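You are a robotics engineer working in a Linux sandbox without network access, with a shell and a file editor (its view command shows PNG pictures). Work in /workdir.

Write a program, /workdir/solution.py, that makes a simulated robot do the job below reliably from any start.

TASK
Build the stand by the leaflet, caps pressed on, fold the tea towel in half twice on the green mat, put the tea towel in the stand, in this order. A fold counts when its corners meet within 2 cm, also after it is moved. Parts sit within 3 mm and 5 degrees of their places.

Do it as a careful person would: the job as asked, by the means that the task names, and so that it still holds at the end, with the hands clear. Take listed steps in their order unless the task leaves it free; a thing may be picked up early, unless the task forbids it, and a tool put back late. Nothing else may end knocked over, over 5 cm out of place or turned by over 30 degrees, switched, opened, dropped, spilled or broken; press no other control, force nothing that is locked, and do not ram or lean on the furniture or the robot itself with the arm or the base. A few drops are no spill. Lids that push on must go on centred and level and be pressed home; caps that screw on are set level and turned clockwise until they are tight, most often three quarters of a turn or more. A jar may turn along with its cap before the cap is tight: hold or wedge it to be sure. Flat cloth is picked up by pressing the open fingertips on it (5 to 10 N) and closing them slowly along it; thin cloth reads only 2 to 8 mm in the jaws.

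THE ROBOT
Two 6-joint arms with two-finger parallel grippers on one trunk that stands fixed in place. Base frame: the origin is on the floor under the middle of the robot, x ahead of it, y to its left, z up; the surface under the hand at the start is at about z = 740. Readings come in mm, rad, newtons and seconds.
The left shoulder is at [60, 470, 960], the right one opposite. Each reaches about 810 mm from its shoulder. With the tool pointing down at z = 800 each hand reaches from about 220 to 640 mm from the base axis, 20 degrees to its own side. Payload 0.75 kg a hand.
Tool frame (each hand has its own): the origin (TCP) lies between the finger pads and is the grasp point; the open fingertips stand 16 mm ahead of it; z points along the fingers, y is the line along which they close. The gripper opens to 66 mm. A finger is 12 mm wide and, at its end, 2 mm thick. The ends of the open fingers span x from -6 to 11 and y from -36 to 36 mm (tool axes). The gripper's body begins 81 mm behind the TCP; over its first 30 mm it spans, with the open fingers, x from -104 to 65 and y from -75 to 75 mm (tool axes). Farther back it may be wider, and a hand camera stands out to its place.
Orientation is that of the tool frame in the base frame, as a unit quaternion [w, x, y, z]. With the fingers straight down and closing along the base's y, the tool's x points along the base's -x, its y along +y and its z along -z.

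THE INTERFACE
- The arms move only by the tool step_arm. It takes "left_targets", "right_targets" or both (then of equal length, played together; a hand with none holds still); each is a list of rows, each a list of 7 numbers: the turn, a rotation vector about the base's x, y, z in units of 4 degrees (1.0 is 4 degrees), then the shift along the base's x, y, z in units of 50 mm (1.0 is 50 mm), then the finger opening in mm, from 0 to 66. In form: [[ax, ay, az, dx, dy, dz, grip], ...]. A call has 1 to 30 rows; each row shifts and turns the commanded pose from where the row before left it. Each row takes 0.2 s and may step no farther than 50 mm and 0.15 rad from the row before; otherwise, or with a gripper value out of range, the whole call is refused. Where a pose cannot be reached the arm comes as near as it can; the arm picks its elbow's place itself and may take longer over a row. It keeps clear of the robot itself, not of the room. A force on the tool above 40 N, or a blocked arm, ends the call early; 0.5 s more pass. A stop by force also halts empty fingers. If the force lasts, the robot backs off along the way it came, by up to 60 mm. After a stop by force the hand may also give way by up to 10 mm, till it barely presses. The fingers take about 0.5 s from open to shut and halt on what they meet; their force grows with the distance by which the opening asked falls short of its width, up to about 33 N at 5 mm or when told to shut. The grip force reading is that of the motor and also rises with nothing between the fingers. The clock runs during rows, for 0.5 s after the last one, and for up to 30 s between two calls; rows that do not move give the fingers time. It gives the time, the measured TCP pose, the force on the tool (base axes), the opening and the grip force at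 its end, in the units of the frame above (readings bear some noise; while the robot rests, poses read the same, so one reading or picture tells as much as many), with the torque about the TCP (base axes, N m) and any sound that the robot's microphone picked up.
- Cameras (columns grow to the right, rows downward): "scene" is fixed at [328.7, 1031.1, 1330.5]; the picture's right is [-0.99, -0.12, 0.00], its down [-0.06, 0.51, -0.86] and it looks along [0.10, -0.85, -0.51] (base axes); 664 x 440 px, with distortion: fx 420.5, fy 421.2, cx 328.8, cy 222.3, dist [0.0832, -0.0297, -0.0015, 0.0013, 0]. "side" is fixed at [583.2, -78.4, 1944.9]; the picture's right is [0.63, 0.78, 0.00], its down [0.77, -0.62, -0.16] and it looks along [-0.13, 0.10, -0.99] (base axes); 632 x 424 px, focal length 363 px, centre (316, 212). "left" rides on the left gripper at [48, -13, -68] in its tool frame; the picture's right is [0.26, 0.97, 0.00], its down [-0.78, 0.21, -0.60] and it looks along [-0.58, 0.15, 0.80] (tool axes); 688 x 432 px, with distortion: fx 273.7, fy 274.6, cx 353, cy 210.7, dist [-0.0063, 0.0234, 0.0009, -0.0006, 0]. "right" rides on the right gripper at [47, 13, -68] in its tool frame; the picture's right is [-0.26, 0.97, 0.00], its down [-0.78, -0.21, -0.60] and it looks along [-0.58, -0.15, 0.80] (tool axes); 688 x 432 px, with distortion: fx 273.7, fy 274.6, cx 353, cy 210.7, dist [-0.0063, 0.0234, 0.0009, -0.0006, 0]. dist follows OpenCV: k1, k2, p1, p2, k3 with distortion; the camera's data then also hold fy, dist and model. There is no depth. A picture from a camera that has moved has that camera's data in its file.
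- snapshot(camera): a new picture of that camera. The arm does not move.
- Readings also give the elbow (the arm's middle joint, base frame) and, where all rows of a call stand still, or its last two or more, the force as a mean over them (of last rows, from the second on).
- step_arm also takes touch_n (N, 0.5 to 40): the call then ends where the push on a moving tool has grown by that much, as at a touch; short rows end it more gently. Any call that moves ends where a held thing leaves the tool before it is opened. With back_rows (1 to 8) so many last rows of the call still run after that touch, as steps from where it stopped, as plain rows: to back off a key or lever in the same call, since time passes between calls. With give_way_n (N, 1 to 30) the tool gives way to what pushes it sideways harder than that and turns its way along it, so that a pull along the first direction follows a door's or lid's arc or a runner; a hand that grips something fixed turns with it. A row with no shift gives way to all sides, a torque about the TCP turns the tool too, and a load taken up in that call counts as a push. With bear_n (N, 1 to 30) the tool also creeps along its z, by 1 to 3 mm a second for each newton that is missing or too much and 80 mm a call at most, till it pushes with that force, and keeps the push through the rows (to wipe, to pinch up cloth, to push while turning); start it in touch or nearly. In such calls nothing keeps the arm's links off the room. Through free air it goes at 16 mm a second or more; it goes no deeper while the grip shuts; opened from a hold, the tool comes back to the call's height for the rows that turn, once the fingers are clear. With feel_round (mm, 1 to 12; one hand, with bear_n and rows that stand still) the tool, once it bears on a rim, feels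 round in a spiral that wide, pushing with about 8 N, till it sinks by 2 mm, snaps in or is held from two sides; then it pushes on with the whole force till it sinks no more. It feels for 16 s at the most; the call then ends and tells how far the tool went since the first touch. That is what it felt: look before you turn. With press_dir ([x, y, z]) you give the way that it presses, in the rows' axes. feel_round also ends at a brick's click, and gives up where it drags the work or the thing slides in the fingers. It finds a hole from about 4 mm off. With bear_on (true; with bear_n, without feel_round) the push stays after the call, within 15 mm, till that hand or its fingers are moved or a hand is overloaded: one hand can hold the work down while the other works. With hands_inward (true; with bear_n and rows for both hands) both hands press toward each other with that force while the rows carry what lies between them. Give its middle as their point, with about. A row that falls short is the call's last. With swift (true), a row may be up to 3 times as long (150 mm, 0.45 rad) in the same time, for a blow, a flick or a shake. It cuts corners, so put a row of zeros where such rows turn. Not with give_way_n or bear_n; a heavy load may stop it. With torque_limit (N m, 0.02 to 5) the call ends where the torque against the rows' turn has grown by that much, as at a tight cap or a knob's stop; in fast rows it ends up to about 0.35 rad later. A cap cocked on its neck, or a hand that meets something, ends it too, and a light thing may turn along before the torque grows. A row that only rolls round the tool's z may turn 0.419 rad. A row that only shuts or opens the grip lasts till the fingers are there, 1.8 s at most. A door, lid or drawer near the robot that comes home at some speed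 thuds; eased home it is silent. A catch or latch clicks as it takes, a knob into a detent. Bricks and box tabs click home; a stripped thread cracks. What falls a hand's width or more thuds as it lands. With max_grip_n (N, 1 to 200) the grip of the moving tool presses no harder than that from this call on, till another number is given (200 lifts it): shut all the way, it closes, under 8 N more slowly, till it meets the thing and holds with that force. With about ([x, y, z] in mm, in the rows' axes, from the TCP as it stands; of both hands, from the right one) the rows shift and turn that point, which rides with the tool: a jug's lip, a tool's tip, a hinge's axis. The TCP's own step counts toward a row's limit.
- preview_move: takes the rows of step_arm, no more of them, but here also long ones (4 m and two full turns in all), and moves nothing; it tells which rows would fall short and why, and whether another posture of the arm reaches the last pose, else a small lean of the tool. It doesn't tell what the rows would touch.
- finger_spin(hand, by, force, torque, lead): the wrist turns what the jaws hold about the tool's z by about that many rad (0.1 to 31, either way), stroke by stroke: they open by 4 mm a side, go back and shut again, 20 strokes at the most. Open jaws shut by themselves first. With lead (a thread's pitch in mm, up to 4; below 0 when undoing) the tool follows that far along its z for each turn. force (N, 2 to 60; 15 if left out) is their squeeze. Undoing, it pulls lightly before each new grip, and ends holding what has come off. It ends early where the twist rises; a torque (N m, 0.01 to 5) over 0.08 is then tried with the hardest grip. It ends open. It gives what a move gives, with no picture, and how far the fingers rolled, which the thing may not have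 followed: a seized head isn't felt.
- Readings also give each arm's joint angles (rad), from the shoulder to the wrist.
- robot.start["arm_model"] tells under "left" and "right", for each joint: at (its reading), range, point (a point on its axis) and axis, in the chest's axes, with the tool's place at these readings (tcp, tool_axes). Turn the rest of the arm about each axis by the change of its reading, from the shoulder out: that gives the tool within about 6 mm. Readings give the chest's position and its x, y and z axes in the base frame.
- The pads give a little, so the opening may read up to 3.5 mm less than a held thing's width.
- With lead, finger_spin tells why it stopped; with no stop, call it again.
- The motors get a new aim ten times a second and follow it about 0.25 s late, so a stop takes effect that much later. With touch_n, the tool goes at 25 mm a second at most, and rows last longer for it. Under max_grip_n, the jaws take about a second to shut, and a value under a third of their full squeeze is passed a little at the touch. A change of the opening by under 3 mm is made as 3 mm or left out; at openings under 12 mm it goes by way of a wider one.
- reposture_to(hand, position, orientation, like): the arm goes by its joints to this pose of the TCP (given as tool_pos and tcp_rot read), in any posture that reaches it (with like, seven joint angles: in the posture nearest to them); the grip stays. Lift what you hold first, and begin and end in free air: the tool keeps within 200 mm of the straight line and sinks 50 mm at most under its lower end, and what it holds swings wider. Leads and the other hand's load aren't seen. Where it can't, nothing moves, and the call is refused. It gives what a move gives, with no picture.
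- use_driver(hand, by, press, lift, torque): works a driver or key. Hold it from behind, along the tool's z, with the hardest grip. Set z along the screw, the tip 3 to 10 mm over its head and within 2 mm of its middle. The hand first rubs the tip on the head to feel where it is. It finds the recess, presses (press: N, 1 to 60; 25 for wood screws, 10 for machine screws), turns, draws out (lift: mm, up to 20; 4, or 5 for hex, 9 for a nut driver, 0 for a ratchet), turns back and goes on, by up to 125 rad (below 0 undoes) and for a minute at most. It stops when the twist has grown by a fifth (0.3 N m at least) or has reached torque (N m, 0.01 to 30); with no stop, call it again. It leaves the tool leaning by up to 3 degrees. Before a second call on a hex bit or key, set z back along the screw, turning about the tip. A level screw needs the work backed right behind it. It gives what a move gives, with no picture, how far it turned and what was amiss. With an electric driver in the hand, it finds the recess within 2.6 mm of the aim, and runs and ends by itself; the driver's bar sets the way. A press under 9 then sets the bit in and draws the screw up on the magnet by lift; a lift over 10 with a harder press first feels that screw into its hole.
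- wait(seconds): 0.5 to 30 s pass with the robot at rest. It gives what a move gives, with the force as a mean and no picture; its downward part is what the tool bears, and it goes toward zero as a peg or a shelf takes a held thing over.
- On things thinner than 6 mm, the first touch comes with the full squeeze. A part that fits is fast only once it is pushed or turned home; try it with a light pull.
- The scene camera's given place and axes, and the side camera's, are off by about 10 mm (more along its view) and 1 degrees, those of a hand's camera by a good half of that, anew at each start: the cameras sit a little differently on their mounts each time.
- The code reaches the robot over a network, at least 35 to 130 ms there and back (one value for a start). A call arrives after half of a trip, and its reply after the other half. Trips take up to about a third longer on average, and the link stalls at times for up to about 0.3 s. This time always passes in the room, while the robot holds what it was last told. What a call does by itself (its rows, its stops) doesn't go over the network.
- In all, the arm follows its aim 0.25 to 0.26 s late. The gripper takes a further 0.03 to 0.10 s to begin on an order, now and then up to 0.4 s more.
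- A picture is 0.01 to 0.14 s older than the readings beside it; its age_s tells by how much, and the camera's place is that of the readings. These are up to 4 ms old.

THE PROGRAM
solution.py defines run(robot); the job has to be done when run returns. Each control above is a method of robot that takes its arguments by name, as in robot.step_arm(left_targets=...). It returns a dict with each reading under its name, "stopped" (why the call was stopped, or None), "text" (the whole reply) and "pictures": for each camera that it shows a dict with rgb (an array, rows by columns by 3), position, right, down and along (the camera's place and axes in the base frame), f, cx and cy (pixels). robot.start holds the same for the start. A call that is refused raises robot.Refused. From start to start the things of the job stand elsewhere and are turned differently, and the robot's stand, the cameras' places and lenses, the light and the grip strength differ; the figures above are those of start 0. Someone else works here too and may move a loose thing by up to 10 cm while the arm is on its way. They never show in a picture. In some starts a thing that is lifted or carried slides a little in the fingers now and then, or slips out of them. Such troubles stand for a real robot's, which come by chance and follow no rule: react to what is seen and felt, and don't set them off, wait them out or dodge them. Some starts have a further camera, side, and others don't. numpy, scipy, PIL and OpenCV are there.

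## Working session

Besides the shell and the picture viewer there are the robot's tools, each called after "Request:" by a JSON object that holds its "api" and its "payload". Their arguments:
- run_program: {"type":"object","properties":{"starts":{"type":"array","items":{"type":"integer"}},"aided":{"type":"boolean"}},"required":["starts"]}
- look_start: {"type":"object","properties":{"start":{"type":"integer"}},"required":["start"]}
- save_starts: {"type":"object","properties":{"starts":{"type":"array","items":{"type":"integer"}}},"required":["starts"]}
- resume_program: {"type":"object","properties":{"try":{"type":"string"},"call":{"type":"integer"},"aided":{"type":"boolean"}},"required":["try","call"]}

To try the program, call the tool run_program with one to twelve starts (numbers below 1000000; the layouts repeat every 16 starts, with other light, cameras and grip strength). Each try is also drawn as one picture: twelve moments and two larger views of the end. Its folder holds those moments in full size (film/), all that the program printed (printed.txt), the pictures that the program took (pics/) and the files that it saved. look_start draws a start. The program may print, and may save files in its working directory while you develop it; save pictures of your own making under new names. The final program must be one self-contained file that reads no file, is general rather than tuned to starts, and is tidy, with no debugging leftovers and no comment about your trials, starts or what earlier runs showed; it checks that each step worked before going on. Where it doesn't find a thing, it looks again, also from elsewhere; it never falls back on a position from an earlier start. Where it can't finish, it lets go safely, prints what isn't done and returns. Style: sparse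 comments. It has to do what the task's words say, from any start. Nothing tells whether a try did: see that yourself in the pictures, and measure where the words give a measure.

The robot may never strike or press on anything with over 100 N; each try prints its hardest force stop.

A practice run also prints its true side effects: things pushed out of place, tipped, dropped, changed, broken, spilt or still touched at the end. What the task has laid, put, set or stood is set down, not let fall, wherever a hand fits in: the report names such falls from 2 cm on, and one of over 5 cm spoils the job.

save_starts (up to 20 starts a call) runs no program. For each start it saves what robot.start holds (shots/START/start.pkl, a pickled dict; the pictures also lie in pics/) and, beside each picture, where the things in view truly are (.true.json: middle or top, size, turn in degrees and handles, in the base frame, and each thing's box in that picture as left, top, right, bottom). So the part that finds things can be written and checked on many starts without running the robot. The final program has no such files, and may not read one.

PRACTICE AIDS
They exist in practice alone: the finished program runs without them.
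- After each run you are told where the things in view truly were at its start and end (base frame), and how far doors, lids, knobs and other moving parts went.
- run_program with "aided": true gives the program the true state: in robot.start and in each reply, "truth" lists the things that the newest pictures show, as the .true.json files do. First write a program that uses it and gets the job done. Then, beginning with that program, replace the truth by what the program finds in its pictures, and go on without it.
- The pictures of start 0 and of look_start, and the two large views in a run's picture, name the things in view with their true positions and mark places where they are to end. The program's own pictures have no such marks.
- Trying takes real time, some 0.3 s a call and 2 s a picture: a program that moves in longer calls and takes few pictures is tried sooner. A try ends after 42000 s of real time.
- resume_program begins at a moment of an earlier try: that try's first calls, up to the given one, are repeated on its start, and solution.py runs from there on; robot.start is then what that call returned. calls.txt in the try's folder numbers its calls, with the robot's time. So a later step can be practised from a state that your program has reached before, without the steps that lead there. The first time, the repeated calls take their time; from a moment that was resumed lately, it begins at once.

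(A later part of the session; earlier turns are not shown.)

```bash
cd /workdir && cat src/c_shot.py && nproc && df -h /workdir | tail -1 && du -sh runs
```

```text
# ---------------------------------------------------------------- pictures

UNSEEN, DARK, RED, TEAL, GREEN, WOOD, PALE = range(7)
CREAM = np.array([1.04, 1.0, 0.89])
FINGER = (np.array([[8.5, 0, 16.5], [8.5, 2.5, 16.5], [-6.5, 0, 16], [-34, 8, -46], [-30, 10, -80],
                    [20, 24, -36], [16, 11, -21], [10, 60, -70]]),
          np.array([[17, 18, -29], [17, 45, -33], [14, 75, -44], [20, 10, -62], [10, 60, -70]]))


class Shot:
    """A picture of a hand camera, with the camera's calibrated pose."""

    def __init__(self, picture, arm):
        self.arm, self.opening = arm, arm.opening
        self.rgb = np.ascontiguousarray(picture['rgb'])
        self.lens = np.array([[picture['f'], 0, picture['cx']], [0, picture.get('fy', picture['f']), picture['cy']], [0, 0, 1]])
        self.dist = np.array(picture.get('dist', np.zeros(5)), float)
        self.read = arm.ik(camera_pose(picture) @ inverse(arm.mount))
        self.locate()
        self.smooth = cv2.GaussianBlur(self.rgb.astype(np.float32), (0, 0), 0.6)
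        self.clear = self.beside_fingers()

    def locate(self):
        self.camera = self.arm.true_camera(self.read)
        self.tool = self.arm.fk(self.read + self.arm.offsets(self.read))

    def beside_fingers(self):
        mask = np.ones(self.rgb.shape[:2], np.uint8)
        for hull, side in itertools.product(FINGER, (-1, 1)):
            local = apply(inverse(self.camera) @ self.tool, (hull + [0, self.opening / 2, 0]) * [1, side, 1])
            pixels = local[:, :2] / np.maximum(local[:, 2:], 2) * np.diag(self.lens)[:2] + self.lens[:2, 2]
            cv2.fillConvexPoly(mask, cv2.convexHull(pixels.round().astype(np.int32)), 0)
        return cv2.erode(mask, np.ones((5, 5)), borderValue=0)

    def cover(self, solids, pose):
        """The pixels that convex solids, each given by points on it, cover at pose."""
        mask = np.zeros_like(self.clear)
        for points in solids:
            points = apply(pose, points)
            ahead = points[(points - self.camera[:3, 3]) @ self.camera[:3, 2] > 10]
            if len(ahead):
                cv2.fillConvexPoly(mask, cv2.convexHull((8 * self.project(ahead)).round().astype(np.int32)), 1, shift=3)
        return mask

    def without(self, solids, pose):
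        """The same picture with the pixels of those solids left out."""
        other = copy.copy(self)
        other.clear = self.clear & (1 - cv2.dilate(self.cover(solids, pose), np.ones((15, 15))))
        other.__dict__.pop('colours', None)
        return other

    def colours(self):
        """The colour class of each pixel."""
        red, green, blue = np.moveaxis(self.smooth * self.arm.tint + 1, -1, 0)
        bright = green > 0.5 * np.percentile(green[self.clear > 0], 95)
        warm = np.log(red / blue)
        classes = np.select(
            [(red > 1.7 * green) & (red > 45), (red < 0.68 * green) & (blue > 0.87 * green) & (green > 30),
             (red < 0.72 * green) & (green > 30), (warm > 0.24) & (red > green) & (red > 60), bright & (red > 0.92 * green)],
            [RED, TEAL, GREEN, WOOD, PALE], DARK)
        return classes.astype(np.uint8) * self.clear

    def colour_at(self, points):
        return lookup(self.colours, self.project(points), cv2.INTER_NEAREST)

    def project(self, points):
        """Pixels of points in the base frame; far outside the picture for points beside or behind it."""
        local = (np.asarray(points, float) - self.camera[:3, 3]) @ self.camera[:3, :3]
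        depth = np.maximum(local[..., 2], 1e-3)
        x, y = np.clip(local[..., 0] / depth, -3, 3), np.clip(local[..., 1] / depth, -3, 3)
        k1, k2, p1, p2, k3 = self.dist
        r2 = np.minimum(x * x + y * y, 3.0)
        radial = 1 + r2 * (k1 + r2 * (k2 + r2 * k3))
        u = x * radial + 2 * p1 * x * y + p2 * (r2 + 2 * x * x)
        v = y * radial + p1 * (r2 + 2 * y * y) + 2 * p2 * x * y
        pixels = np.stack([u * self.lens[0, 0] + self.lens[0, 2], v * self.lens[1, 1] + self.lens[1, 2]], -1)
        return np.where(local[..., 2:] > 1, pixels, -1e4)

    def rays(self, pixels):
        flat = cv2.undistortPoints(np.asarray(pixels, float).reshape(-1, 1, 2), self.lens, self.dist)[:, 0]
        return np.c_[flat, np.ones(len(flat))] @ self.camera[:3, :3].T

    def on_plane(self, pixels, z):
        rays = self.rays(pixels)
        return self.camera[:3, 3] + rays * ((z - self.camera[2, 3]) / np.minimum(rays[:, 2:], -1e-3))


def lookup(image, pixels, smooth=cv2.INTER_LINEAR):
    """Values of an image at pixels of any shape; zero outside it."""
    grid = np.asarray(pixels, np.float32)
    flat = grid if grid.ndim == 3 else grid.reshape(-1, 1, 2)
    return cv2.remap(image, flat, None, smooth).reshape(grid.shape[:-1] + image.shape[2:])


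class Chart:
    """A level grid of points, for seeing pictures as from straight above."""

    def __init__(self, low, high, cell):
        self.low, self.cell = np.array(low[:2], float), cell
        self.x, self.y = np.meshgrid(np.arange(low[0], high[0], cell), np.arange(low[1], high[1], cell))

    def pixels(self, shot, z):
        return shot.project(np.stack([self.x, self.y, np.full_like(self.x, z)], -1))

    def colours(self, shots, z):
        """Colour classes at height z, each from the picture that sees the spot best."""
        classes, best = np.zeros(self.x.shape, np.uint8), np.full(self.x.shape, np.inf)
        for shot in shots:
            x, y, height = shot.camera[:3, 3] - z * UP
            seen = lookup(shot.colours, self.pixels(shot, z), cv2.INTER_NEAREST)
            cost = np.where(seen > 0, ((self.x - x) ** 2 + (self.y - y) ** 2 + height ** 2) / height, np.inf)
            classes, best = np.where(cost < best, seen, classes), np.minimum(cost, best)
        return classes

    def place(self, cells):
        return self.low + self.cell * np.asarray(cells, float)

    def cells(self, points):
        return (np.asarray(points, float)[..., :2] - self.low) / self.cell


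# ---------------------------------------------------------------- self-calibration

CLOTH = TABLE + 1.0
ERROR_SPREAD = np.array([2, 1, 1, 4, 3, 3, 5, 5, 5, 0.5, 0.5, 0.5, 0.03, 0.05, 0.3, 0.3])


def calibration_poses(arm, centre):
    """Views of centre that differ in every joint."""
    poses = []
    for heading, pitch, roll, distance, slant in (
            (0, 0, 0, 250, 18), (-55, 10, 20, 230, 25), (-100, -5, 0, 250, 10), (-20, 30, -25, 190, 10),
            (0, -18, 10, 170, 35), (55, 10, -15, 220, 20), (100, 0, 22, 240, 20), (20, 30, 25, 290, 10),
            (0, 15, 0, 330, 40)):
        axes = tool_pose(centre, arm.natural_heading(centre) + arm.side * rad(heading), rad(pitch), arm.side * rad(roll))
        sight = axes[:3, :3] @ ry(-rad(slant)) @ UP
        pose = shifted(axes, -distance * sight - axes[:3, :3] @ arm.mount[:3, 3])
        pose[2, 3] = max(pose[2, 3], TABLE + 115)
        for _ in range(40):
            if arm.margin(pose) > 0.15:
                poses.append(pose)
                break
            pose = shifted(pose, -10 * toward(arm.natural_heading(pose[:3, 3])))
    return poses


def shared_points(shots, centre):
    """Rays of the spots on the cloth's level that two pictures share: (picture, picture, ray, ray)."""
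    chart = Chart(centre[:2] - [230, 290], centre[:2] + [230, 290], 0.8)
    sift, found = cv2.SIFT_create(900, contrastThreshold=0.02), []
    for shot in shots:
        pixels = chart.pixels(shot, CLOTH)
        grey = cv2.cvtColor(shot.rgb, cv2.COLOR_RGB2GRAY)
        bright = cv2.erode((cv2.blur(grey, (5, 5)) > 0.3 * np.percentile(grey, 90)).astype(np.uint8), np.ones((9, 9)))
        mask = cv2.erode(lookup(bright, pixels, cv2.INTER_NEAREST), np.ones((9, 9)))
        keys, marks = sift.detectAndCompute(lookup(grey, pixels, cv2.INTER_CUBIC), mask)
        spots = chart.place(np.reshape([key.pt for key in keys], (-1, 2)))
        local = apply(inverse(shot.camera), np.c_[spots, np.full(len(spots), CLOTH)])
        found.append((spots, marks, local / local[:, 2:]))
    pairs, chance = [], np.random.default_rng(0)
    for i, j in itertools.combinations(range(len(shots)), 2):
        if min(len(found[i][0]), len(found[j][0])) < 15:
            continue
        near = cv2.BFMatcher().knnMatch(found[i][1], found[j][1], k=2)
        near = np.array([(m.queryIdx, m.trainIdx) for m, n in near if m.distance < 0.75 * n.distance])
        if len(near) < 15:
            continue
        _, good = cv2.findHomography(found[i][0][near[:, 0]], found[j][0][near[:, 1]], cv2.RANSAC, 1.5)
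        if good is not None and good.sum() >= 15:
            pairs += [(i, j, found[i][2][a], found[j][2][b]) for a, b in chance.permutation(near[good[:, 0] > 0])[:40]]
    return pairs


def balance(arm, shots, centre):
    """Takes the towel's cream as the measure of the camera's colour cast."""
    chart = Chart(centre[:2] - 100, centre[:2] + 100, 4.0)
    spots = np.concatenate([lookup(shot.smooth * shot.clear[..., None], chart.pixels(shot, CLOTH)).reshape(-1, 3)
                            for shot in shots if shot.arm is arm])
    spots = spots[(spots[:, 1] > 100) & (spots.max(1) < 245) & (spots[:, 0] > 0.85 * spots[:, 1])]
    if len(spots) > 500:
        arm.tint = (CREAM / np.median(spots / spots[:, 1:2], axis=0)).astype(np.float32)


def calibrate(arms, shots, centre):
    """Fits joint offsets and camera mounts so that all pictures agree; returns the misfit in pixels."""
    pairs = shared_points(shots, centre)
    if len(pairs) < 400:
        return np.inf
    first, second, out, back = (np.array(column) for column in zip(*pairs))

    def misfit(x):
        errors = dict(zip(arms, x.reshape(len(arms), -1)))
        cameras = np.array([shot.arm.true_camera(shot.read, errors[shot.arm]) for shot in shots])
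        rays = np.einsum('nij,nj->ni', cameras[first, :3, :3], out)
        spots = cameras[first, :3, 3] + rays * (CLOTH - cameras[first, 2, 3:]) / rays[:, 2:]
        seen = np.einsum('nji,nj->ni', cameras[second, :3, :3], spots - cameras[second, :3, 3])
        return (shots[0].lens[0, 0] * (seen[:, :2] / seen[:, 2:] - back[:, :2])).ravel()

    x, spread = np.zeros(16 * len(arms)), np.tile(ERROR_SPREAD, len(arms))
    for scale in (20.0, 3.0, 1.0, 0.7):
        weight = 0.15 / np.hypot(1, misfit(x) / scale)
        x = least_squares(lambda x: np.r_[weight * misfit(x), x / spread], x, max_nfev=8).x
    for arm, errors in zip(arms, x.reshape(len(arms), -1)):
        arm.errors = errors
        arm.goal = arm.pose
        say('cal', arm.name, errors)  #dev
    for shot in shots:
        shot.locate()
    for arm in arms:
        balance(arm, shots, centre)
    say('cal pairs', len(pairs), 'misfit', float(np.median(np.abs(misfit(x)))), np.bincount(np.r_[first, second]))  #dev
    return np.median(np.abs(misfit(x)))
2
/dev/vda        252G  5.9G   76G   8% /
3.6G	runs
```

```bash
cd /workdir/dev && cat lib.py && cat > t60.py <<'EOF'
# corners of layers L1..L4 in the fold's own axes (side, end), relative to their mean: tag RUN...
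import re,sys,glob,numpy as np
tags=sys.argv[1].split(',')
for r in sys.argv[2:]:
  for d in sorted(glob.glob(f'/workdir/runs/{r}*'),key=lambda d:(d.split('start')[0],int(d.split('start')[1].split('_')[0]))):
    try: L=open(d+'/log.txt').read().split('\n')
    except: continue
    op=[l.split()[-1] for l in L if re.match(r'FAR \[',l)]
    out=f"{d.split('/')[-1]:13s} op {op[-1][:4] if op else '-':5s}"
    for tag in tags:
        P=[l for l in L if re.match(rf'PEEK \d+ {tag} ',l)]
        if not P: continue
        c=np.array(eval(P[-1].split()[3]),float)
        if np.linalg.norm(c[0]-c[1])>200: out+=f" | {tag} L {(c[3]-c[0])[:2].astype(int)} R {(c[2]-c[1])[:2].astype(int)}"; continue
        q=c[[0,3,2,1]]; w=max(np.linalg.norm(a-b) for a in c for b in c); q=q-q[0]
        f=lambda v:' '.join(f'{int(x):3d}' for x in v[1:])
        out+=f" | {tag} x {f(q[:,0])} y {f(q[:,1])} z {f(q[:,2])} w {w:3.0f}"
    print(out)
EOF
python3 t60.py laid1,done 096 100 105 111
```

```text
import sys,glob,types,pickle,numpy as np,cv2
sol=types.ModuleType('sol'); sys.modules['sol']=sol
exec(compile(''.join(open(f).read() for f in sorted(glob.glob('/workdir/src/*.py'))),'/workdir/dev/_all.py','exec'),sol.__dict__)
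open('/workdir/dev/_all.py','w').write(''.join(open(f).read() for f in sorted(glob.glob('/workdir/src/*.py'))))
from sol import *
np.set_printoptions(precision=2,suppress=True,linewidth=200)
def start(s): return pickle.load(open(f'/workdir/shots/{s%16}/start.pkl','rb'))
def rundir(r): return glob.glob(f'/workdir/runs/{r}')[0] if '/' not in r else r
def records(r,kind=None):
    out=[]
    with open(rundir(r)+'/log.pkl','rb') as f:
        while True:
            try: e=pickle.load(f)
            except Exception: break
            if kind is None or e[0]==kind:
                un=lambda x: x if x.ndim==3 else cv2.imdecode(x,1)[...,::-1].copy()
                if e[0]=='shot': e[4]['rgb']=un(e[4]['rgb'])
                if e[0]=='peek': e=e[:3]+(un(e[3]),)
                out.append(e)
    return out
_S0=None
_T={}
def tints(r):
    if r not in _T:
        S=shots(r,'cal',False); _T[r]={}
        for h in ('left','right'):
            Q=[s for s in S if s.arm.name==h]
            if Q:
                for s in Q: s.arm=Q[0].arm
                balance(Q[0].arm,Q,np.array([430,0,741.])); _T[r][h]=Q[0].arm.tint
    return _T[r]
PAL=np.array([[0,0,0],[70,70,70],[255,0,0],[0,200,220],[0,130,0],[220,160,60],[255,255,255]],np.uint8)
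def shots(r,tag=None,tint=True):
    global _S0
    _S0=_S0 or start(0); out=[]
    E=records(r,'shot'); last={e[3]:e[5] for e in E}
    for _,n,t,h,pic,err,mount,op,truth in E:
        if not err.any(): err=last[h]
        if tag is not None and not t.startswith(tag): continue
        a=Arm(h,_S0); a.errors=err; a.mount=mount; a.opening=op
        a.tint=[e for e in E if e[3]==h][-1][4]['tint'] if 'tint' in pic else tints(r).get(h,a.tint) if tint else a.tint
        s=Shot(pic,a); s.tag=t; s.n=n; s.truth=truth; out.append(s)
    return out
def grid(ims,fn='/workdir/view/a.png',cols=2,scale=1,labels=None):
    ims=[np.ascontiguousarray(i if i.ndim==3 else np.dstack([i]*3)) for i in ims]
    if scale!=1: ims=[cv2.resize(i,None,fx=scale,fy=scale,interpolation=cv2.INTER_AREA if scale<1 else cv2.INTER_CUBIC) for i in ims]
    H=max(i.shape[0] for i in ims);W=max(i.shape[1] for i in ims)
    out=np.zeros((H*((len(ims)+cols-1)//cols),W*min(cols,len(ims)),3),np.uint8)
    for k,i in enumerate(ims):
        y,x=k//cols*H,k%cols*W; out[y:y+i.shape[0],x:x+i.shape[1]]=i
        if labels: cv2.putText(out,str(labels[k]),(x+3,y+14),0,0.5,(255,255,0),1)
    cv2.imwrite(fn,out[:,:,::-1])
def dots(im,uv,c=(0,255,0),r=1):
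    for u in np.reshape(uv,(-1,2)):
        if np.abs(u).max()<3000: cv2.circle(im,(int(round(u[0]*16)),int(round(u[1]*16))),int(r*16),c,-1,cv2.LINE_AA,4)
def truth_things(s):
    import json
    seen={}
    for f in glob.glob(f'/workdir/shots/{s%16}/pics/*.true.json'):
        for t in json.load(open(f))['things']: seen[(t['name'],tuple(t.get('centre',t.get('top'))))]=t
    return list(seen.values())
def overlay(s,things):
    im=s.rgb.copy()
    for t in things:
        if 'centre' not in t or 'yaw' not in t: continue
        T=frame(t['centre'],rz(rad(t['yaw'])))
        if 'slat' in t['name'] and 'board' not in t['name']:
            L=t['size'][0]/2; dots(im,s.project(apply(T,[[a*L,b*9,5.5] for a in(-1,1) for b in (-1,1)]+[[L-10,0,5.5],[10-L,0,5.5]])),(255,0,255))
        if t['name']=='stand':
            dots(im,s.project(apply(T,[[a*113,b*143,-27.5] for a in(-1,1) for b in (-1,1)]+[[a*100,b*130,z] for a in(-1,1) for b in (-1,1) for z in (-27.5,39.5)])),(0,0,255))
        if t['name']=='dowel cap': dots(im,s.project(apply(T,[[0,0,9.5]])),(0,255,0))
    return im
def peeks(r,cam='scene',box=None): 
    E=[e for e in records(r,'peek') if e[2]==cam]
    return [e[3] if box is None else e[3][box[1]:box[3],box[0]:box[2]] for e in E],[e[1] for e in E]
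def draw_fit(im,shape,pose,s):
    c,m,p=edge_profiles(shape,pose,s,4)
    if not len(c): return im
    o,w=edge_offsets(c,0.8); good=(np.abs(o)<1)&(w>0.4); k=im.shape[1]/s.rgb.shape[1]
    uv=(s.project(apply(pose,p))+0.5)*k-0.5
    dots(im,uv[good],(0,255,0),0.8); dots(im,uv[~good],(255,0,255),0.8); return im
def xyy(p): return np.r_[p[:3,3],deg(bearing(p[:3,0]))]
096_start28   op 2.9   | laid1 L [-4 -4] R [4 3]
100_start28   op -     | done x  -1   7   8 y -14   0 -16 z   2   2   8 w  20
105_start98   op -    
105_start105  op 3.0   | laid1 L [-5  4] R [12  9] | done x  -1   4  -1 y  -5   7  -6 z   2   3   8 w  15
105_start109  op 3.6   | laid1 L [-12  -5] R [2 3] | done x -12  -2 -10 y  -3   9   7 z   2   4   7 w  16
105_start114  op 3.1   | laid1 L [-5 -2] R [6 5] | done x  -4   5   6 y  -3  -2  -7 z   2   3  10 w  14
105_start121  op 16.3  | laid1 L [-5  5] R [15 13] | done x  -5   1 -12 y   3   5   2 z   1   4   5 w  13
105_start125  op 4.1   | laid1 L [-10  -3] R [3 4] | done x -11  -4  -7 y  -3   7 -10 z   2   9  12 w  18
105_start130  op 10.9  | laid1 L [-5 -1] R [8 8] | done L [ 15 -31] R [ 22 213]
105_start137  op 10.2  | laid1 L [-5 -3] R [2 2] | done x   6  -9  80 y -27  -9 -151 z   2   6   0 w 171
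105_start141  op 4.4   | laid1 L [-11  -3] R [4 5] | done x -12  -7  -4 y  -3  -1 -10 z   2   3  13 w  17
111_start3    op 4.6   | laid1 L [-8 -4] R [3 3] | done x -10 -11 -17 y  -2  -9 -51 z   3  33  14 w  56
111_start4    op 3.2   | laid1 L [-5 -5] R [6 0] | done x  -4   2  -1 y  -9  -7 -26 z   3   8  11 w  28
111_start5    op 3.1   | laid1 L [ 4 -8] R [ 1 -3] | done x   2   1  -1 y  -8   3 -12 z   2   4   9 w  16
111_start6    op 10.7  | laid1 L [-7 -7] R [4 1] | done x  14  -2   7 y -38 -12 -112 z   1   6  13 w 113
111_start7    op 10.2  | laid1 L [ 4 -6] R [6 3] | done x  18   0  13 y -34 -12 -111 z   0   7   4 w 112
111_start8    op 3.5   | laid1 L [-8 -3] R [2 6] | done x  -9   9   3 y  -2  -2   0 z   2   3   4 w  18
111_start11   op 3.4   | laid1 L [-1  0] R [11 17] | done x  -1  -1  -4 y  -2   9  -8 z   2   4  15 w  20
111_start15   op 3.2   | laid1 L [-6 -4] R [10  7] | done x  -6   0  -5 y  -5   2 -17 z   2   6  10 w  20
```

```bash
cd /workdir/dev && cat > t61.py <<'EOF'
import re,sys,glob,numpy as np
np.set_printoptions(precision=0,suppress=True,linewidth=200)
num=lambda s:[float(x) for x in re.findall(r'-?\d+\.?\d*',s)]
for r in sys.argv[1:]:
  for d in sorted(glob.glob(f'/workdir/runs/{r}*'),key=lambda d:int(d.split('start')[1].split('_')[0])):
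    L=open(d+'/log.txt').read().split('\n'); c=None; out=d.split('/')[-1][4:].ljust(9)
    for l in L:
        if re.match(r'PEEK \d+ towel',l): c=np.array(eval(l.split()[3]),float)
        if l.startswith('CORNER'):
            v=num(l); k=3 if 'left' in l else 2
            e=c[k]-c[3-k]; f=c[3]-c[2]
            out+=f" {l.split()[1][0]} err {np.array(v[:2])-c[k,:2]} b {v[3]:.0f}/{np.degrees(np.arctan2(e[1],e[0])):.0f} s {v[4]:.1f}"
        if l.startswith('PINCH'):
            v=num(l); out+=f" p {v[0]:.0f} o {v[1]:.1f} lag {np.array(v[5:7])}"
        if l.startswith('span'): out+=f" span {num(l)[0]:.0f}"
        if re.match(r'PEEK \d+ laid1',l):
            c=np.array(eval(l.split()[3]),float); out+=f" L {(c[3]-c[0])[:2]} R {(c[2]-c[1])[:2]}"
    print(re.sub(r'\.(?=[ \]])','',out))
EOF
python3 t61.py 105 111
```

```text
start98   l err [ 5 -2] b 12/5 s 0.9 p 40 o 2.5 lag [6 5] r err [-4 -4] b 13/10 s 0.5
start105  l err [-2 -1] b 10/3 s 0.9 p 12 o 2.1 lag [7 6] r err [ 2 -2] b 0/3 s 0.9 p 15 o 2.5 lag [10 -5] span 301 L [-5  4] R [12  9]
start109  l err [6 5] b 10/2 s 0.9 p 0 o 4.0 lag [6 6] r err [15 11] b 2/2 s 0.9 p 5 o 2.7 lag [ 7 -6] span 301 L [-12  -5] R [2 3]
start114  l err [ 3 -3] b 8/3 s 0.9 p 30 o 2.1 lag [7 5] r err [-4 -7] b 0/4 s 0.9 p 0 o 4.5 lag [ 8 -8] span 298 L [-5 -2] R [6 5]
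start121  l err [-1 -4] b 10/4 s 0.9 p 10 o 2.9 lag [7 6] r err [ 1 -2] b 0/3 s 0.9 p 15 o 2.7 lag [ 9 -9] span 301 L [-5  5] R [15 13]
start125  l err [5 6] b 8/2 s 0.9 p 0 o 2.7 lag [8 6] r err [12  7] b 0/2 s 0.9 p 5 o 2.4 lag [ 8 -5] span 300 L [-10  -3] R [3 4]
start130  l err [ 4 -1] b 10/4 s 0.9 p 28 o 2.6 lag [7 5] r err [-2 -5] b -1/5 s 0.9 p 2 o 3.6 lag [  9 -10] span 299 L [-5 -1] R [8 8]
start137  l err [-1 -3] b 8/2 s 0.9 p 12 o 3.1 lag [8 7] r err [ 0 -4] b -1/2 s 0.9 p 12 o 3.1 lag [ 8 -8] span 302 L [-5 -3] R [2 2]
start141  l err [6 5] b 10/2 s 0.9 p 0 o 2.4 lag [7 6] r err [14  8] b 2/2 s 0.9 p 5 o 3.3 lag [ 8 -6] span 300 L [-11  -3] R [4 5]
start3    l err [-5  3] b 8/0 s 0.9 p 0 o 2.9 lag [7 7] r err [2 4] b 0/1 s 0.9 p 10 o 2.9 lag [10 -8] span 301 L [-8 -4] R [3 3]
start4    l err [ 3 -4] b 7/-2 s 0.9 p 0 o 2.7 lag [7 8] r err [ 6 -0] b -2/-2 s 0.8 p 8 o 2.7 lag [ 8 -6] span 301 L [-5 -5] R [6 0]
start5    l err [-4 10] b 8/-2 s 0.9 p 40 o 5.0 lag [8 5] r err [5 8] b -2/-1 s 1.0 p 0 o 5.3 lag [  7 -10] span 300 L [ 4 -8] R [ 1 -3]
start6    l err [ 0 -2] b 9/1 s 0.9 p 0 o 4.4 lag [5 6] r err [ 2 -0] b 0/1 s 1.0 p 10 o 3.3 lag [ 7 -5] span 301 L [-7 -7] R [4 1]
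start7    l err [-4 -1] b 8/-1 s 0.9 p 18 o 3.1 lag [7 4] r err [0 6] b 0/-1 s 0.9 p 0 o 2.7 lag [ 6 -7] span 303 L [ 4 -6] R [6 3]
start8    l err [14 -2] b 8/-0 s 0.9 p 0 o 2.7 lag [6 7] r err [14 -2] b 0/1 s 0.9 p 0 o 2.7 lag [ 8 -7] span 301 L [-8 -3] R [2 6]
start11   l err [-3 -2] b 8/5 s 0.9 p 0 o 2.8 lag [7 6] r err [8 4] b 0/1 s 0.9 p 5 o 2.5 lag [ 8 -6] span 301 L [-1  0] R [11 17]
start15   l err [-1  3] b 6/-2 s 0.9 p 10 o 2.8 lag [6 5] r err [8 8] b 0/-1 s 0.9 p 22 o 2.8 lag [ 8 -6] span 301 L [-6 -4] R [10  7]
```

```bash
cd /workdir/dev && cat > t62.py <<'EOF'
from lib import *
ims=[];lab=[]
for r in sys.argv[1:]:
    S=shots(r,'corner',tint=False)
    for s in S[:2]:
        c=np.array([t for t in s.truth if t['name']=='tea towel'][0]['own_corners'],float)[3 if s.arm.name=='left' else 2]
        ch=Chart(c[:2]-[130,130 if s.arm.name=='left' else 30],c[:2]+[30,30 if s.arm.name=='left' else 130],0.5)
        im=lookup(s.rgb,ch.pixels(s,741)); dots(im,ch.cells(c),(0,0,255),2)
        ims.append(im); lab.append(r+s.arm.name)
grid(ims,cols=4,labels=lab)
EOF
python3 t62.py 111_start4 111_start7
```

```text
(no output)
```

View /workdir/view/a.png

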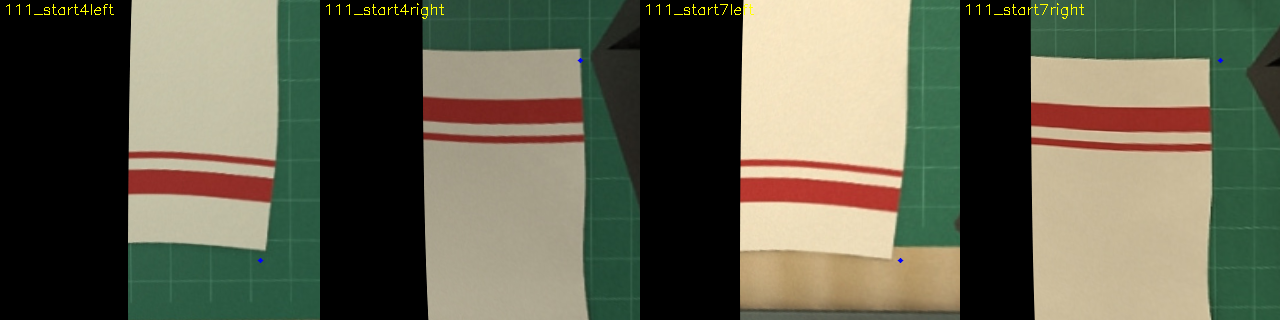

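```bash
cd /workdir && cp src/h_towel.py dev/h_towel_111.py && cat > /tmp/p.py <<'EOF'
exec(open('dev/ed.py').read())
sub('src/h_towel.py',
("lanes=((0, -108, 10), (-20, -85, 7), (20, -85, 7)), lag=0, tilt2=0.8, force2=10, twist=12, squeeze=14, squeeze3=200, bite=21,",
 "lanes=((0, -100, 10), (-20, -85, 7), (20, -85, 7)), lag=0, tilt2=0.8, force2=10, twist=12, bite=21, rub=4.5, jog=(33, 13), stop=4,"),
("""returns the hand's pitch.""", """returns the hand's pitch and how far the corner is ahead of it."""),
("        pitch = least_pitch(arm, end - 8 * corner[:3, 0], heading)\n",
 "        pitch, ahead = least_pitch(arm, end - 8 * corner[:3, 0], heading), (corner[:3, 3] - end) @ towel[:3, 0]\n"),
("        return pitch\n", "        return pitch, ahead\n"),
("pitches = {arm: self.pinch_corner", "holds = {arm: self.pinch_corner"),
("[x - P['ahead'], arm.side * span / 2, height]", "[x - ahead, arm.side * span / 2, height]"),
("for arm, pitch in pitches.items()}", "for arm, (pitch, ahead) in holds.items()}"),
("edge = edge @ frame([-1, 0, 0])", "edge = edge @ frame([-5, 0, 0], rz(rad(-0.5)))"),
("span += 60", "span += 70"),
(", push=push, max_grip_n=P['squeeze'])", ", push=push)"),
(", push=push, max_grip_n=P['squeeze3'])", ", push=push)"),
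("[-178, 0, 3.4]", "[-171, 0, 1.7]"),
("self.right.grip = 16", "self.right.grip = 8"),
("        self.smooth(far)\n", "        self.smooth(far)\n        self.jog()\n"),
("        self.rest(self.left)\n\n    def find_folded", '''        self.rest(self.right)

    def jog(self):
        """One finger stands on the mat as a stop at the open corner, and the other rubs the upper layers up to it."""
        arm, corner = self.left, self.folded @ frame([*FOLDED, 0])
        for _ in range(2):
            shot = self.look(arm, apply(corner, [-10, 0, 0]), 0, 230, 16, 4, 'open')
            corner, share = self.cloth([shot]).corner(corner, 1, (60, 35), 40)
            say('OPEN', corner[:3, 3], float(deg(bearing(corner[:, 0]))), float(share), 'moved', apply(inverse(self.folded), corner[:3, 3])[:2] - FOLDED)  #dev
            if share < 0.35:
                raise Trouble('the open corner of the towel is not where it was')
            corner = frame(corner[:3, 3], self.folded[:3, :3])
            stop, heading = apply(corner, [-16, P['stop'], -1]), bearing(corner[:, 0])
            pitch, push = least_pitch(arm, stop - 20 * corner[:3, 1], heading, 0.08), {arm: -8 * UP}
            poses = [frame(stop, spin(-corner[:3, 0] * P['rub'] / (opening + 2))) @ tip_pose(-opening / 2 * corner[:3, 1], heading, pitch)
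                     for opening in np.linspace(*P['jog'], 9)]
            self.travel(arm, raised(poses[0], 50), raised(poses[0], 18), opening=P['jog'][0])
            self.settle(arm, within=1.5)
            self.move(arm, poses[0], speed=30)
            self.move_together({arm: poses[:1] * 3}, speed=0, push=push)
            say('JOG', tips(arm) - apply(arm.goal, TIP * UP), float(deg(arm.pose[2, 1])), float(deg(pitch))); self.shoot(arm, 'jog0')  #dev
            self.move_together({arm: poses[1:] + poses[-1:]}, speed=0, grips={arm: P['jog'][1]}, push=push)
            say('JOG', tips(arm) - apply(arm.goal, TIP * UP), float(deg(arm.pose[2, 1])), arm.opening); self.shoot(arm, 'jog1')  #dev
            self.move(arm, raised(arm.pose, 15), raised(arm.pose, 60), speed=60)
            peek(self, 'jogged' + str(_))  #dev
        watch(self, self.left, apply(self.folded, [10, 75, 15]), -np.pi / 2 + 0.2, 250, 45); peek(self, 'jogged'); self.watcher = None  #dev
        self.rest(arm)

    def find_folded'''))
EOF
python3 /tmp/p.py && cat > dev/e51.py <<'EOF'
VARIANTS = {}
def run(robot):
    try:
        P.update(VARIANTS.get(start_number() // 16, {}))
        job = Job(robot)
        job.prepare(); job.make_room(); peek(job, 'room')
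        job.fold_lengthwise(); checkpoint(job, 'fold1')
        jog = job.jog; job.jog = lambda: (checkpoint(job, 'smoothed'), jog())
        Job.jog = staticmethod(job.jog); del job.jog
        job.fold_across(); checkpoint(job, 'fold2')
    except Exception:
        say(traceback.format_exc())
EOF
python3 dev/build.py dev/devtools.py dev/e51.py
```

```text
(no output)
```

Request:
{"api": "run_program", "payload": {"starts": [3,4,5,6,7,9,13,15], "aided": true}}

```text
start 3: the program ran to its end; ended at 444 s after 292 calls; force stops 0; side effects: none; picture: runs/112_start3/film.png
truly, at the start (base frame, mm): stand middle [405.0, -316.0, 779.0], turned -94.0 degrees; long slat middle [285.0, 445.0, 754.0], turned -90.0 degrees; long slat middle [328.0, 445.0, 754.0], turned -90.0 degrees; long slat middle [371.0, 445.0, 754.0], turned -90.0 degrees; long slat middle [413.0, 445.0, 754.0], turned -90.0 degrees; short slat middle [456.0, 485.0, 754.0], turned -90.0 degrees; short slat middle [499.0, 485.0, 754.0], turned -90.0 degrees; short slat middle [542.0, 485.0, 754.0], turned -90.0 degrees; short slat middle [621.0, 513.0, 751.0], turned -103.0 degrees; price board middle [405.0, -316.0, 778.0], turned -94.0 degrees; dowel cap middle [459.0, 288.0, 758.0], turned 162.0 degrees; dowel cap middle [674.0, 352.0, 749.0], turned -136.0 degrees; tea towel middle [377.0, 69.0, 740.0], its own corners [[295.0, 304.0, 760.0], [210.0, -77.0, 705.0], [453.0, -162.0, 741.0], [559.0, 224.0, 741.0]], 100% lying open; green mat top [435.0, 30.0, 740.0], turned -90.0 degrees; stand top [405.0, -316.0, 752.0], turned -94.0 degrees; slat board middle [435.0, 445.0, 744.0], turned -90.0 degrees
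truly, at the end (base frame, mm): stand middle [405.0, -316.0, 779.0], turned -94.0 degrees; long slat middle [285.0, 445.0, 754.0], turned -90.0 degrees; long slat middle [328.0, 445.0, 754.0], turned -90.0 degrees; long slat middle [371.0, 445.0, 754.0], turned -90.0 degrees; long slat middle [413.0, 445.0, 754.0], turned -90.0 degrees; short slat middle [456.0, 485.0, 754.0], turned -90.0 degrees; short slat middle [499.0, 485.0, 754.0], turned -90.0 degrees; short slat middle [542.0, 485.0, 754.0], turned -90.0 degrees; short slat middle [621.0, 513.0, 751.0], turned -103.0 degrees; price board middle [405.0, -316.0, 778.0], turned -94.0 degrees; dowel cap middle [459.0, 288.0, 758.0], turned 162.0 degrees; dowel cap middle [674.0, 352.0, 749.0], turned -136.0 degrees; tea towel middle [351.0, 30.0, 746.0], its own corners [[399.0, 133.0, 741.0], [405.0, 132.0, 749.0], [400.0, 136.0, 743.0], [401.0, 122.0, 743.0]], 28% lying open; green mat top [435.0, 30.0, 740.0], turned -90.0 degrees; stand top [405.0, -316.0, 752.0], turned -94.0 degrees; slat board middle [435.0, 445.0, 744.0], turned -90.0 degrees

start 4: the program ran to its end; ended at 450 s after 285 calls; force stops 0; side effects: none; picture: runs/112_start4/film.png
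truly, at the start (base frame, mm): stand middle [430.0, -313.0, 779.0], turned -94.0 degrees; long slat middle [283.0, 462.0, 754.0], turned -87.0 degrees; long slat middle [326.0, 464.0, 754.0], turned -87.0 degrees; long slat middle [368.0, 467.0, 754.0], turned -87.0 degrees; long slat middle [411.0, 469.0, 754.0], turned -87.0 degrees; short slat middle [452.0, 511.0, 754.0], turned -87.0 degrees; short slat middle [494.0, 514.0, 754.0], turned -87.0 degrees; short slat middle [537.0, 516.0, 754.0], turned -87.0 degrees; short slat middle [580.0, 518.0, 754.0], turned -87.0 degrees; price board middle [430.0, -313.0, 778.0], turned -94.0 degrees; dowel cap middle [518.0, 356.0, 758.0], turned 86.0 degrees; dowel cap middle [741.0, 383.0, 749.0], turned -113.0 degrees; tea towel middle [420.0, 69.0, 741.0], its own corners [[259.0, 263.0, 741.0], [296.0, -135.0, 741.0], [572.0, -121.0, 741.0], [535.0, 279.0, 741.0]], 100% lying open; green mat top [435.0, 30.0, 740.0], turned -90.0 degrees; stand top [430.0, -313.0, 752.0], turned -94.0 degrees; slat board middle [433.0, 470.0, 744.0], turned -87.0 degrees
truly, at the end (base frame, mm): stand middle [430.0, -313.0, 779.0], turned -94.0 degrees; long slat middle [283.0, 462.0, 754.0], turned -87.0 degrees; long slat middle [326.0, 464.0, 754.0], turned -87.0 degrees; long slat middle [368.0, 467.0, 754.0], turned -87.0 degrees; long slat middle [411.0, 469.0, 754.0], turned -87.0 degrees; short slat middle [452.0, 511.0, 754.0], turned -87.0 degrees; short slat middle [494.0, 514.0, 754.0], turned -87.0 degrees; short slat middle [537.0, 516.0, 754.0], turned -87.0 degrees; short slat middle [580.0, 518.0, 754.0], turned -87.0 degrees; price board middle [430.0, -313.0, 778.0], turned -94.0 degrees; dowel cap middle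 [518.0, 356.0, 758.0], turned 86.0 degrees; dowel cap middle [741.0, 383.0, 749.0], turned -113.0 degrees; tea towel middle [379.0, 58.0, 745.0], its own corners [[437.0, 150.0, 741.0], [455.0, 153.0, 748.0], [444.0, 161.0, 743.0], [437.0, 140.0, 743.0]], 28% lying open; green mat top [435.0, 30.0, 740.0], turned -90.0 degrees; stand top [430.0, -313.0, 752.0], turned -94.0 degrees; slat board middle [433.0, 470.0, 744.0], turned -87.0 degrees

start 5: the program ran to its end; ended at 410 s after 269 calls; force stops 0; side effects: none; picture: runs/112_start5/film.png
truly, at the start (base frame, mm): stand middle [500.0, -488.0, 779.0], turned -97.0 degrees; long slat middle [338.0, 315.0, 754.0], turned -89.0 degrees; long slat middle [380.0, 316.0, 754.0], turned -89.0 degrees; long slat middle [423.0, 316.0, 754.0], turned -89.0 degrees; long slat middle [466.0, 317.0, 754.0], turned -89.0 degrees; short slat middle [508.0, 357.0, 754.0], turned -89.0 degrees; short slat middle [551.0, 358.0, 754.0], turned -89.0 degrees; short slat middle [594.0, 358.0, 754.0], turned -89.0 degrees; short slat middle [723.0, 323.0, 751.0], turned 159.0 degrees; price board middle [500.0, -488.0, 778.0], turned -97.0 degrees; dowel cap middle [534.0, 192.0, 758.0], turned -89.0 degrees; dowel cap middle [708.0, 175.0, 749.0], turned 138.0 degrees; tea towel middle [446.0, -78.0, 741.0], its own corners [[371.0, 160.0, 753.0], [257.0, -220.0, 727.0], [515.0, -311.0, 741.0], [633.0, 72.0, 741.0]], 100% lying open; green mat top [485.0, -120.0, 740.0], turned -90.0 degrees; stand top [500.0, -488.0, 752.0], turned -97.0 degrees; slat board middle [488.0, 317.0, 744.0], turned -89.0 degrees
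truly, at the end (base frame, mm): stand middle [500.0, -488.0, 779.0], turned -97.0 degrees; long slat middle [338.0, 315.0, 754.0], turned -89.0 degrees; long slat middle [380.0, 316.0, 754.0], turned -89.0 degrees; long slat middle [423.0, 316.0, 754.0], turned -89.0 degrees; long slat middle [466.0, 317.0, 754.0], turned -89.0 degrees; short slat middle [508.0, 357.0, 754.0], turned -89.0 degrees; short slat middle [551.0, 358.0, 754.0], turned -89.0 degrees; short slat middle [594.0, 358.0, 754.0], turned -89.0 degrees; short slat middle [723.0, 323.0, 751.0], turned 159.0 degrees; price board middle [500.0, -488.0, 778.0], turned -97.0 degrees; dowel cap middle [534.0, 192.0, 758.0], turned -89.0 degrees; dowel cap middle [708.0, 175.0, 749.0], turned 138.0 degrees; tea towel middle [424.0, -94.0, 745.0], its own corners [[478.0, 5.0, 741.0], [493.0, -15.0, 748.0], [490.0, 6.0, 745.0], [480.0, -1.0, 743.0]], 27% lying open; green mat top [485.0, -120.0, 740.0], turned -90.0 degrees; stand top [500.0, -488.0, 752.0], turned -97.0 degrees; slat board middle [488.0, 317.0, 744.0], turned -89.0 degrees

start 6: the program ran to its end; ended at 405 s after 270 calls; force stops 0; side effects: none; picture: runs/112_start6/film.png
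truly, at the start (base frame, mm): stand middle [431.0, -323.0, 779.0], turned -76.0 degrees; long slat middle [296.0, 456.0, 754.0], turned -89.0 degrees; long slat middle [339.0, 457.0, 754.0], turned -89.0 degrees; long slat middle [382.0, 378.0, 754.0], turned 90.0 degrees; long slat middle [424.0, 458.0, 754.0], turned -89.0 degrees; short slat middle [467.0, 499.0, 754.0], turned -89.0 degrees; short slat middle [513.0, 545.0, 754.0], turned 90.0 degrees; short slat middle [552.0, 500.0, 754.0], turned -89.0 degrees; short slat middle [674.0, 524.0, 745.0], turned 80.0 degrees; price board middle [431.0, -323.0, 778.0], turned -76.0 degrees; dowel cap middle [503.0, 283.0, 751.0], turned 13.0 degrees; dowel cap middle [606.0, 349.0, 758.0], turned -93.0 degrees; tea towel middle [361.0, 25.0, 740.0], its own corners [[247.0, 251.0, 741.0], [213.0, -147.0, 708.0], [467.0, -194.0, 741.0], [520.0, 204.0, 741.0]], 100% lying open; green mat top [435.0, 30.0, 740.0], turned -90.0 degrees; stand top [431.0, -323.0, 752.0], turned -76.0 degrees
truly, at the end (base frame, mm): stand middle [431.0, -323.0, 779.0], turned -76.0 degrees; long slat middle [296.0, 456.0, 754.0], turned -89.0 degrees; long slat middle [339.0, 457.0, 754.0], turned -89.0 degrees; long slat middle [382.0, 378.0, 754.0], turned 90.0 degrees; long slat middle [424.0, 458.0, 754.0], turned -89.0 degrees; short slat middle [467.0, 499.0, 754.0], turned -89.0 degrees; short slat middle [513.0, 545.0, 754.0], turned 90.0 degrees; short slat middle [552.0, 500.0, 754.0], turned -89.0 degrees; short slat middle [674.0, 524.0, 745.0], turned 80.0 degrees; price board middle [431.0, -323.0, 778.0], turned -76.0 degrees; dowel cap middle [503.0, 283.0, 751.0], turned 13.0 degrees; dowel cap middle [606.0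, 349.0, 758.0], turned -93.0 degrees; tea towel middle [375.0, 63.0, 746.0], its own corners [[437.0, 155.0, 741.0], [448.0, 157.0, 746.0], [441.0, 165.0, 741.0], [433.0, 147.0, 743.0]], 29% lying open; green mat top [435.0, 30.0, 740.0], turned -90.0 degrees; stand top [431.0, -323.0, 752.0], turned -76.0 degrees; slat board middle [446.0, 459.0, 744.0], turned -89.0 degrees

start 7: the program ran to its end; ended at 400 s after 265 calls; force stops 0; side effects: none; picture: runs/112_start7/film.png
truly, at the start (base frame, mm): stand middle [449.0, -460.0, 779.0], turned -70.0 degrees; long slat middle [282.0, 308.0, 754.0], turned -89.0 degrees; long slat middle [325.0, 309.0, 754.0], turned -89.0 degrees; long slat middle [368.0, 309.0, 754.0], turned -89.0 degrees; long slat middle [411.0, 310.0, 754.0], turned -89.0 degrees; short slat middle [453.0, 350.0, 754.0], turned -89.0 degrees; short slat middle [496.0, 351.0, 754.0], turned -89.0 degrees; short slat middle [539.0, 351.0, 754.0], turned -89.0 degrees; short slat middle [745.0, 324.0, 745.0], turned -96.0 degrees; price board middle [449.0, -460.0, 778.0], turned -70.0 degrees; dowel cap middle [508.0, 181.0, 758.0], turned -2.0 degrees; dowel cap middle [688.0, 157.0, 749.0], turned 123.0 degrees; tea towel middle [411.0, -118.0, 741.0], its own corners [[320.0, 117.0, 741.0], [229.0, -273.0, 741.0], [496.0, -346.0, 741.0], [588.0, 44.0, 741.0]], 100% lying open; green mat top [435.0, -120.0, 740.0], turned -90.0 degrees; stand top [449.0, -460.0, 752.0], turned -70.0 degrees; slat board middle [432.0, 310.0, 744.0], turned -89.0 degrees
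truly, at the end (base frame, mm): stand middle [449.0, -460.0, 779.0], turned -70.0 degrees; long slat middle [282.0, 308.0, 754.0], turned -89.0 degrees; long slat middle [325.0, 309.0, 754.0], turned -89.0 degrees; long slat middle [368.0, 309.0, 754.0], turned -89.0 degrees; long slat middle [411.0, 310.0, 754.0], turned -89.0 degrees; short slat middle [453.0, 350.0, 754.0], turned -89.0 degrees; short slat middle [496.0, 351.0, 754.0], turned -89.0 degrees; short slat middle [539.0, 351.0, 754.0], turned -89.0 degrees; short slat middle [745.0, 324.0, 745.0], turned -96.0 degrees; price board middle [449.0, -460.0, 778.0], turned -70.0 degrees; dowel cap middle [508.0, 181.0, 758.0], turned -2.0 degrees; dowel cap middle [688.0, 157.0, 749.0], turned 123.0 degrees; tea towel middle [371.0, -93.0, 746.0], its own corners [[410.0, 36.0, 741.0], [391.0, -114.0, 758.0], [415.0, 28.0, 746.0], [426.0, 4.0, 743.0]], 29% lying open; green mat top [435.0, -120.0, 740.0], turned -90.0 degrees; stand top [449.0, -460.0, 752.0], turned -70.0 degrees; slat board middle [432.0, 310.0, 744.0], turned -89.0 degrees

start 9: the program ran to its end; ended at 427 s after 285 calls; force stops 0; side effects: tea towel is still touched; picture: runs/112_start9/film.png
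truly, at the start (base frame, mm): stand middle [501.0, -383.0, 779.0], turned -77.0 degrees; long slat middle [338.0, 394.0, 754.0], turned -93.0 degrees; long slat middle [381.0, 392.0, 754.0], turned -93.0 degrees; long slat middle [423.0, 390.0, 754.0], turned -93.0 degrees; long slat middle [466.0, 388.0, 754.0], turned -93.0 degrees; short slat middle [511.0, 426.0, 754.0], turned -93.0 degrees; short slat middle [754.0, 363.0, 745.0], turned 103.0 degrees; short slat middle [596.0, 421.0, 754.0], turned -93.0 degrees; short slat middle [639.0, 419.0, 754.0], turned -93.0 degrees; price board middle [501.0, -383.0, 778.0], turned -77.0 degrees; dowel cap middle [548.0, 357.0, 758.0], turned 177.0 degrees; dowel cap middle [642.0, 241.0, 758.0], turned -170.0 degrees; tea towel middle [525.0, -4.0, 741.0], its own corners [[364.0, 190.0, 741.0], [401.0, -208.0, 741.0], [677.0, -194.0, 741.0], [640.0, 206.0, 741.0]], 100% lying open; green mat top [485.0, -20.0, 740.0], turned -90.0 degrees; stand top [501.0, -383.0, 752.0], turned -77.0 degrees; slat board middle [488.0, 387.0, 744.0], turned -93.0 degrees
truly, at the end (base frame, mm): stand middle [501.0, -383.0, 779.0], turned -77.0 degrees; long slat middle [338.0, 394.0, 754.0], turned -93.0 degrees; long slat middle [381.0, 392.0, 754.0], turned -93.0 degrees; long slat middle [423.0, 390.0, 754.0], turned -93.0 degrees; long slat middle [466.0, 388.0, 754.0], turned -93.0 degrees; short slat middle [511.0, 426.0, 754.0], turned -93.0 degrees; short slat middle [754.0, 363.0, 745.0], turned 103.0 degrees; short slat middle [596.0, 421.0, 754.0], turned -93.0 degrees; short slat middle [639.0, 419.0, 754.0], turned -93.0 degrees; price board middle [501.0, -383.0, 778.0], turned -77.0 degrees; dowel cap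 middle [548.0, 357.0, 758.0], turned 177.0 degrees; dowel cap middle [642.0, 241.0, 758.0], turned -170.0 degrees; tea towel middle [429.0, -13.0, 747.0], its own corners [[489.0, 77.0, 741.0], [487.0, 78.0, 769.0], [498.0, 81.0, 744.0], [488.0, 72.0, 743.0]], 27% lying open; green mat top [485.0, -20.0, 740.0], turned -90.0 degrees; stand top [501.0, -383.0, 752.0], turned -77.0 degrees; stand leaflet middle [788.0, -10.0, 873.0], turned -93.0 degrees

start 13: the program ran to its end; ended at 430 s after 283 calls; force stops 0; side effects: tea towel is still touched; picture: runs/112_start13/film.png
truly, at the start (base frame, mm): stand middle [410.0, -343.0, 779.0], turned -89.0 degrees; long slat middle [281.0, 477.0, 754.0], turned -93.0 degrees; long slat middle [324.0, 475.0, 754.0], turned -93.0 degrees; long slat middle [367.0, 472.0, 754.0], turned -93.0 degrees; long slat middle [409.0, 470.0, 754.0], turned -93.0 degrees; short slat middle [746.0, 437.0, 745.0], turned 68.0 degrees; short slat middle [497.0, 506.0, 754.0], turned -93.0 degrees; short slat middle [539.0, 504.0, 754.0], turned -93.0 degrees; short slat middle [582.0, 502.0, 754.0], turned -93.0 degrees; price board middle [410.0, -343.0, 778.0], turned -89.0 degrees; dowel cap middle [452.0, 323.0, 758.0], turned -36.0 degrees; dowel cap middle [568.0, 324.0, 758.0], turned 119.0 degrees; tea towel middle [412.0, -16.0, 741.0], its own corners [[233.0, 162.0, 741.0], [308.0, -231.0, 742.0], [582.0, -190.0, 741.0], [507.0, 205.0, 741.0]], 100% lying open; green mat top [435.0, 30.0, 740.0], turned -90.0 degrees; stand top [410.0, -343.0, 752.0], turned -89.0 degrees; slat board middle [431.0, 469.0, 744.0], turned -93.0 degrees
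truly, at the end (base frame, mm): stand middle [410.0, -343.0, 779.0], turned -89.0 degrees; long slat middle [281.0, 477.0, 754.0], turned -93.0 degrees; long slat middle [324.0, 475.0, 754.0], turned -93.0 degrees; long slat middle [367.0, 472.0, 754.0], turned -93.0 degrees; long slat middle [409.0, 470.0, 754.0], turned -93.0 degrees; short slat middle [746.0, 437.0, 745.0], turned 68.0 degrees; short slat middle [497.0, 506.0, 754.0], turned -93.0 degrees; short slat middle [539.0, 504.0, 754.0], turned -93.0 degrees; short slat middle [582.0, 502.0, 754.0], turned -93.0 degrees; price board middle [410.0, -343.0, 778.0], turned -89.0 degrees; dowel cap middle [452.0, 323.0, 758.0], turned -36.0 degrees; dowel cap middle [568.0, 324.0, 758.0], turned 119.0 degrees; tea towel middle [374.0, 22.0, 746.0], its own corners [[434.0, 114.0, 741.0], [444.0, 116.0, 743.0], [440.0, 117.0, 742.0], [430.0, 106.0, 741.0]], 28% lying open; green mat top [435.0, 30.0, 740.0], turned -90.0 degrees; stand top [410.0, -343.0, 752.0], turned -89.0 degrees; slat board middle [431.0, 469.0, 744.0], turned -93.0 degrees

start 15: the program ran to its end; ended at 417 s after 273 calls; force stops 0; side effects: none; picture: runs/112_start15/film.png
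truly, at the start (base frame, mm): stand middle [499.0, -368.0, 779.0], turned -113.0 degrees; long slat middle [344.0, 441.0, 754.0], turned -88.0 degrees; long slat middle [387.0, 443.0, 754.0], turned -88.0 degrees; long slat middle [429.0, 444.0, 754.0], turned -88.0 degrees; long slat middle [472.0, 445.0, 754.0], turned -88.0 degrees; short slat middle [514.0, 486.0, 754.0], turned -88.0 degrees; short slat middle [557.0, 487.0, 754.0], turned -88.0 degrees; short slat middle [604.0, 345.0, 754.0], turned -86.0 degrees; short slat middle [642.0, 490.0, 754.0], turned -88.0 degrees; price board middle [499.0, -368.0, 778.0], turned -113.0 degrees; dowel cap middle [540.0, 296.0, 758.0], turned -163.0 degrees; dowel cap middle [734.0, 379.0, 749.0], turned -129.0 degrees; tea towel middle [481.0, -11.0, 741.0], its own corners [[366.0, 214.0, 741.0], [316.0, -185.0, 741.0], [590.0, -229.0, 741.0], [640.0, 169.0, 741.0]], 100% lying open; green mat top [485.0, 30.0, 740.0], turned -90.0 degrees; stand top [499.0, -368.0, 752.0], turned -113.0 degrees
truly, at the end (base frame, mm): stand middle [499.0, -368.0, 779.0], turned -113.0 degrees; long slat middle [344.0, 441.0, 754.0], turned -88.0 degrees; long slat middle [387.0, 443.0, 754.0], turned -88.0 degrees; long slat middle [429.0, 444.0, 754.0], turned -88.0 degrees; long slat middle [472.0, 445.0, 754.0], turned -88.0 degrees; short slat middle [514.0, 486.0, 754.0], turned -88.0 degrees; short slat middle [557.0, 487.0, 754.0], turned -88.0 degrees; short slat middle [604.0, 345.0, 754.0], turned -86.0 degrees; short slat middle [642.0, 490.0, 754.0], turned -88.0 degrees; price board middle [499.0, -368.0, 778.0], turned -113.0 degrees; dowel cap middle [540.0, 296.0, 758.0], turned -163.0 degrees; dowel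 cap middle [734.0, 379.0, 749.0], turned -129.0 degrees; tea towel middle [408.0, 21.0, 745.0], its own corners [[468.0, 117.0, 741.0], [464.0, 122.0, 747.0], [471.0, 127.0, 742.0], [468.0, 105.0, 743.0]], 27% lying open; green mat top [485.0, 30.0, 740.0], turned -90.0 degrees; stand top [499.0, -368.0, 752.0], turned -113.0 degrees; slat board middle [494.0, 446.0, 744.0], turned -88.0 degrees
```

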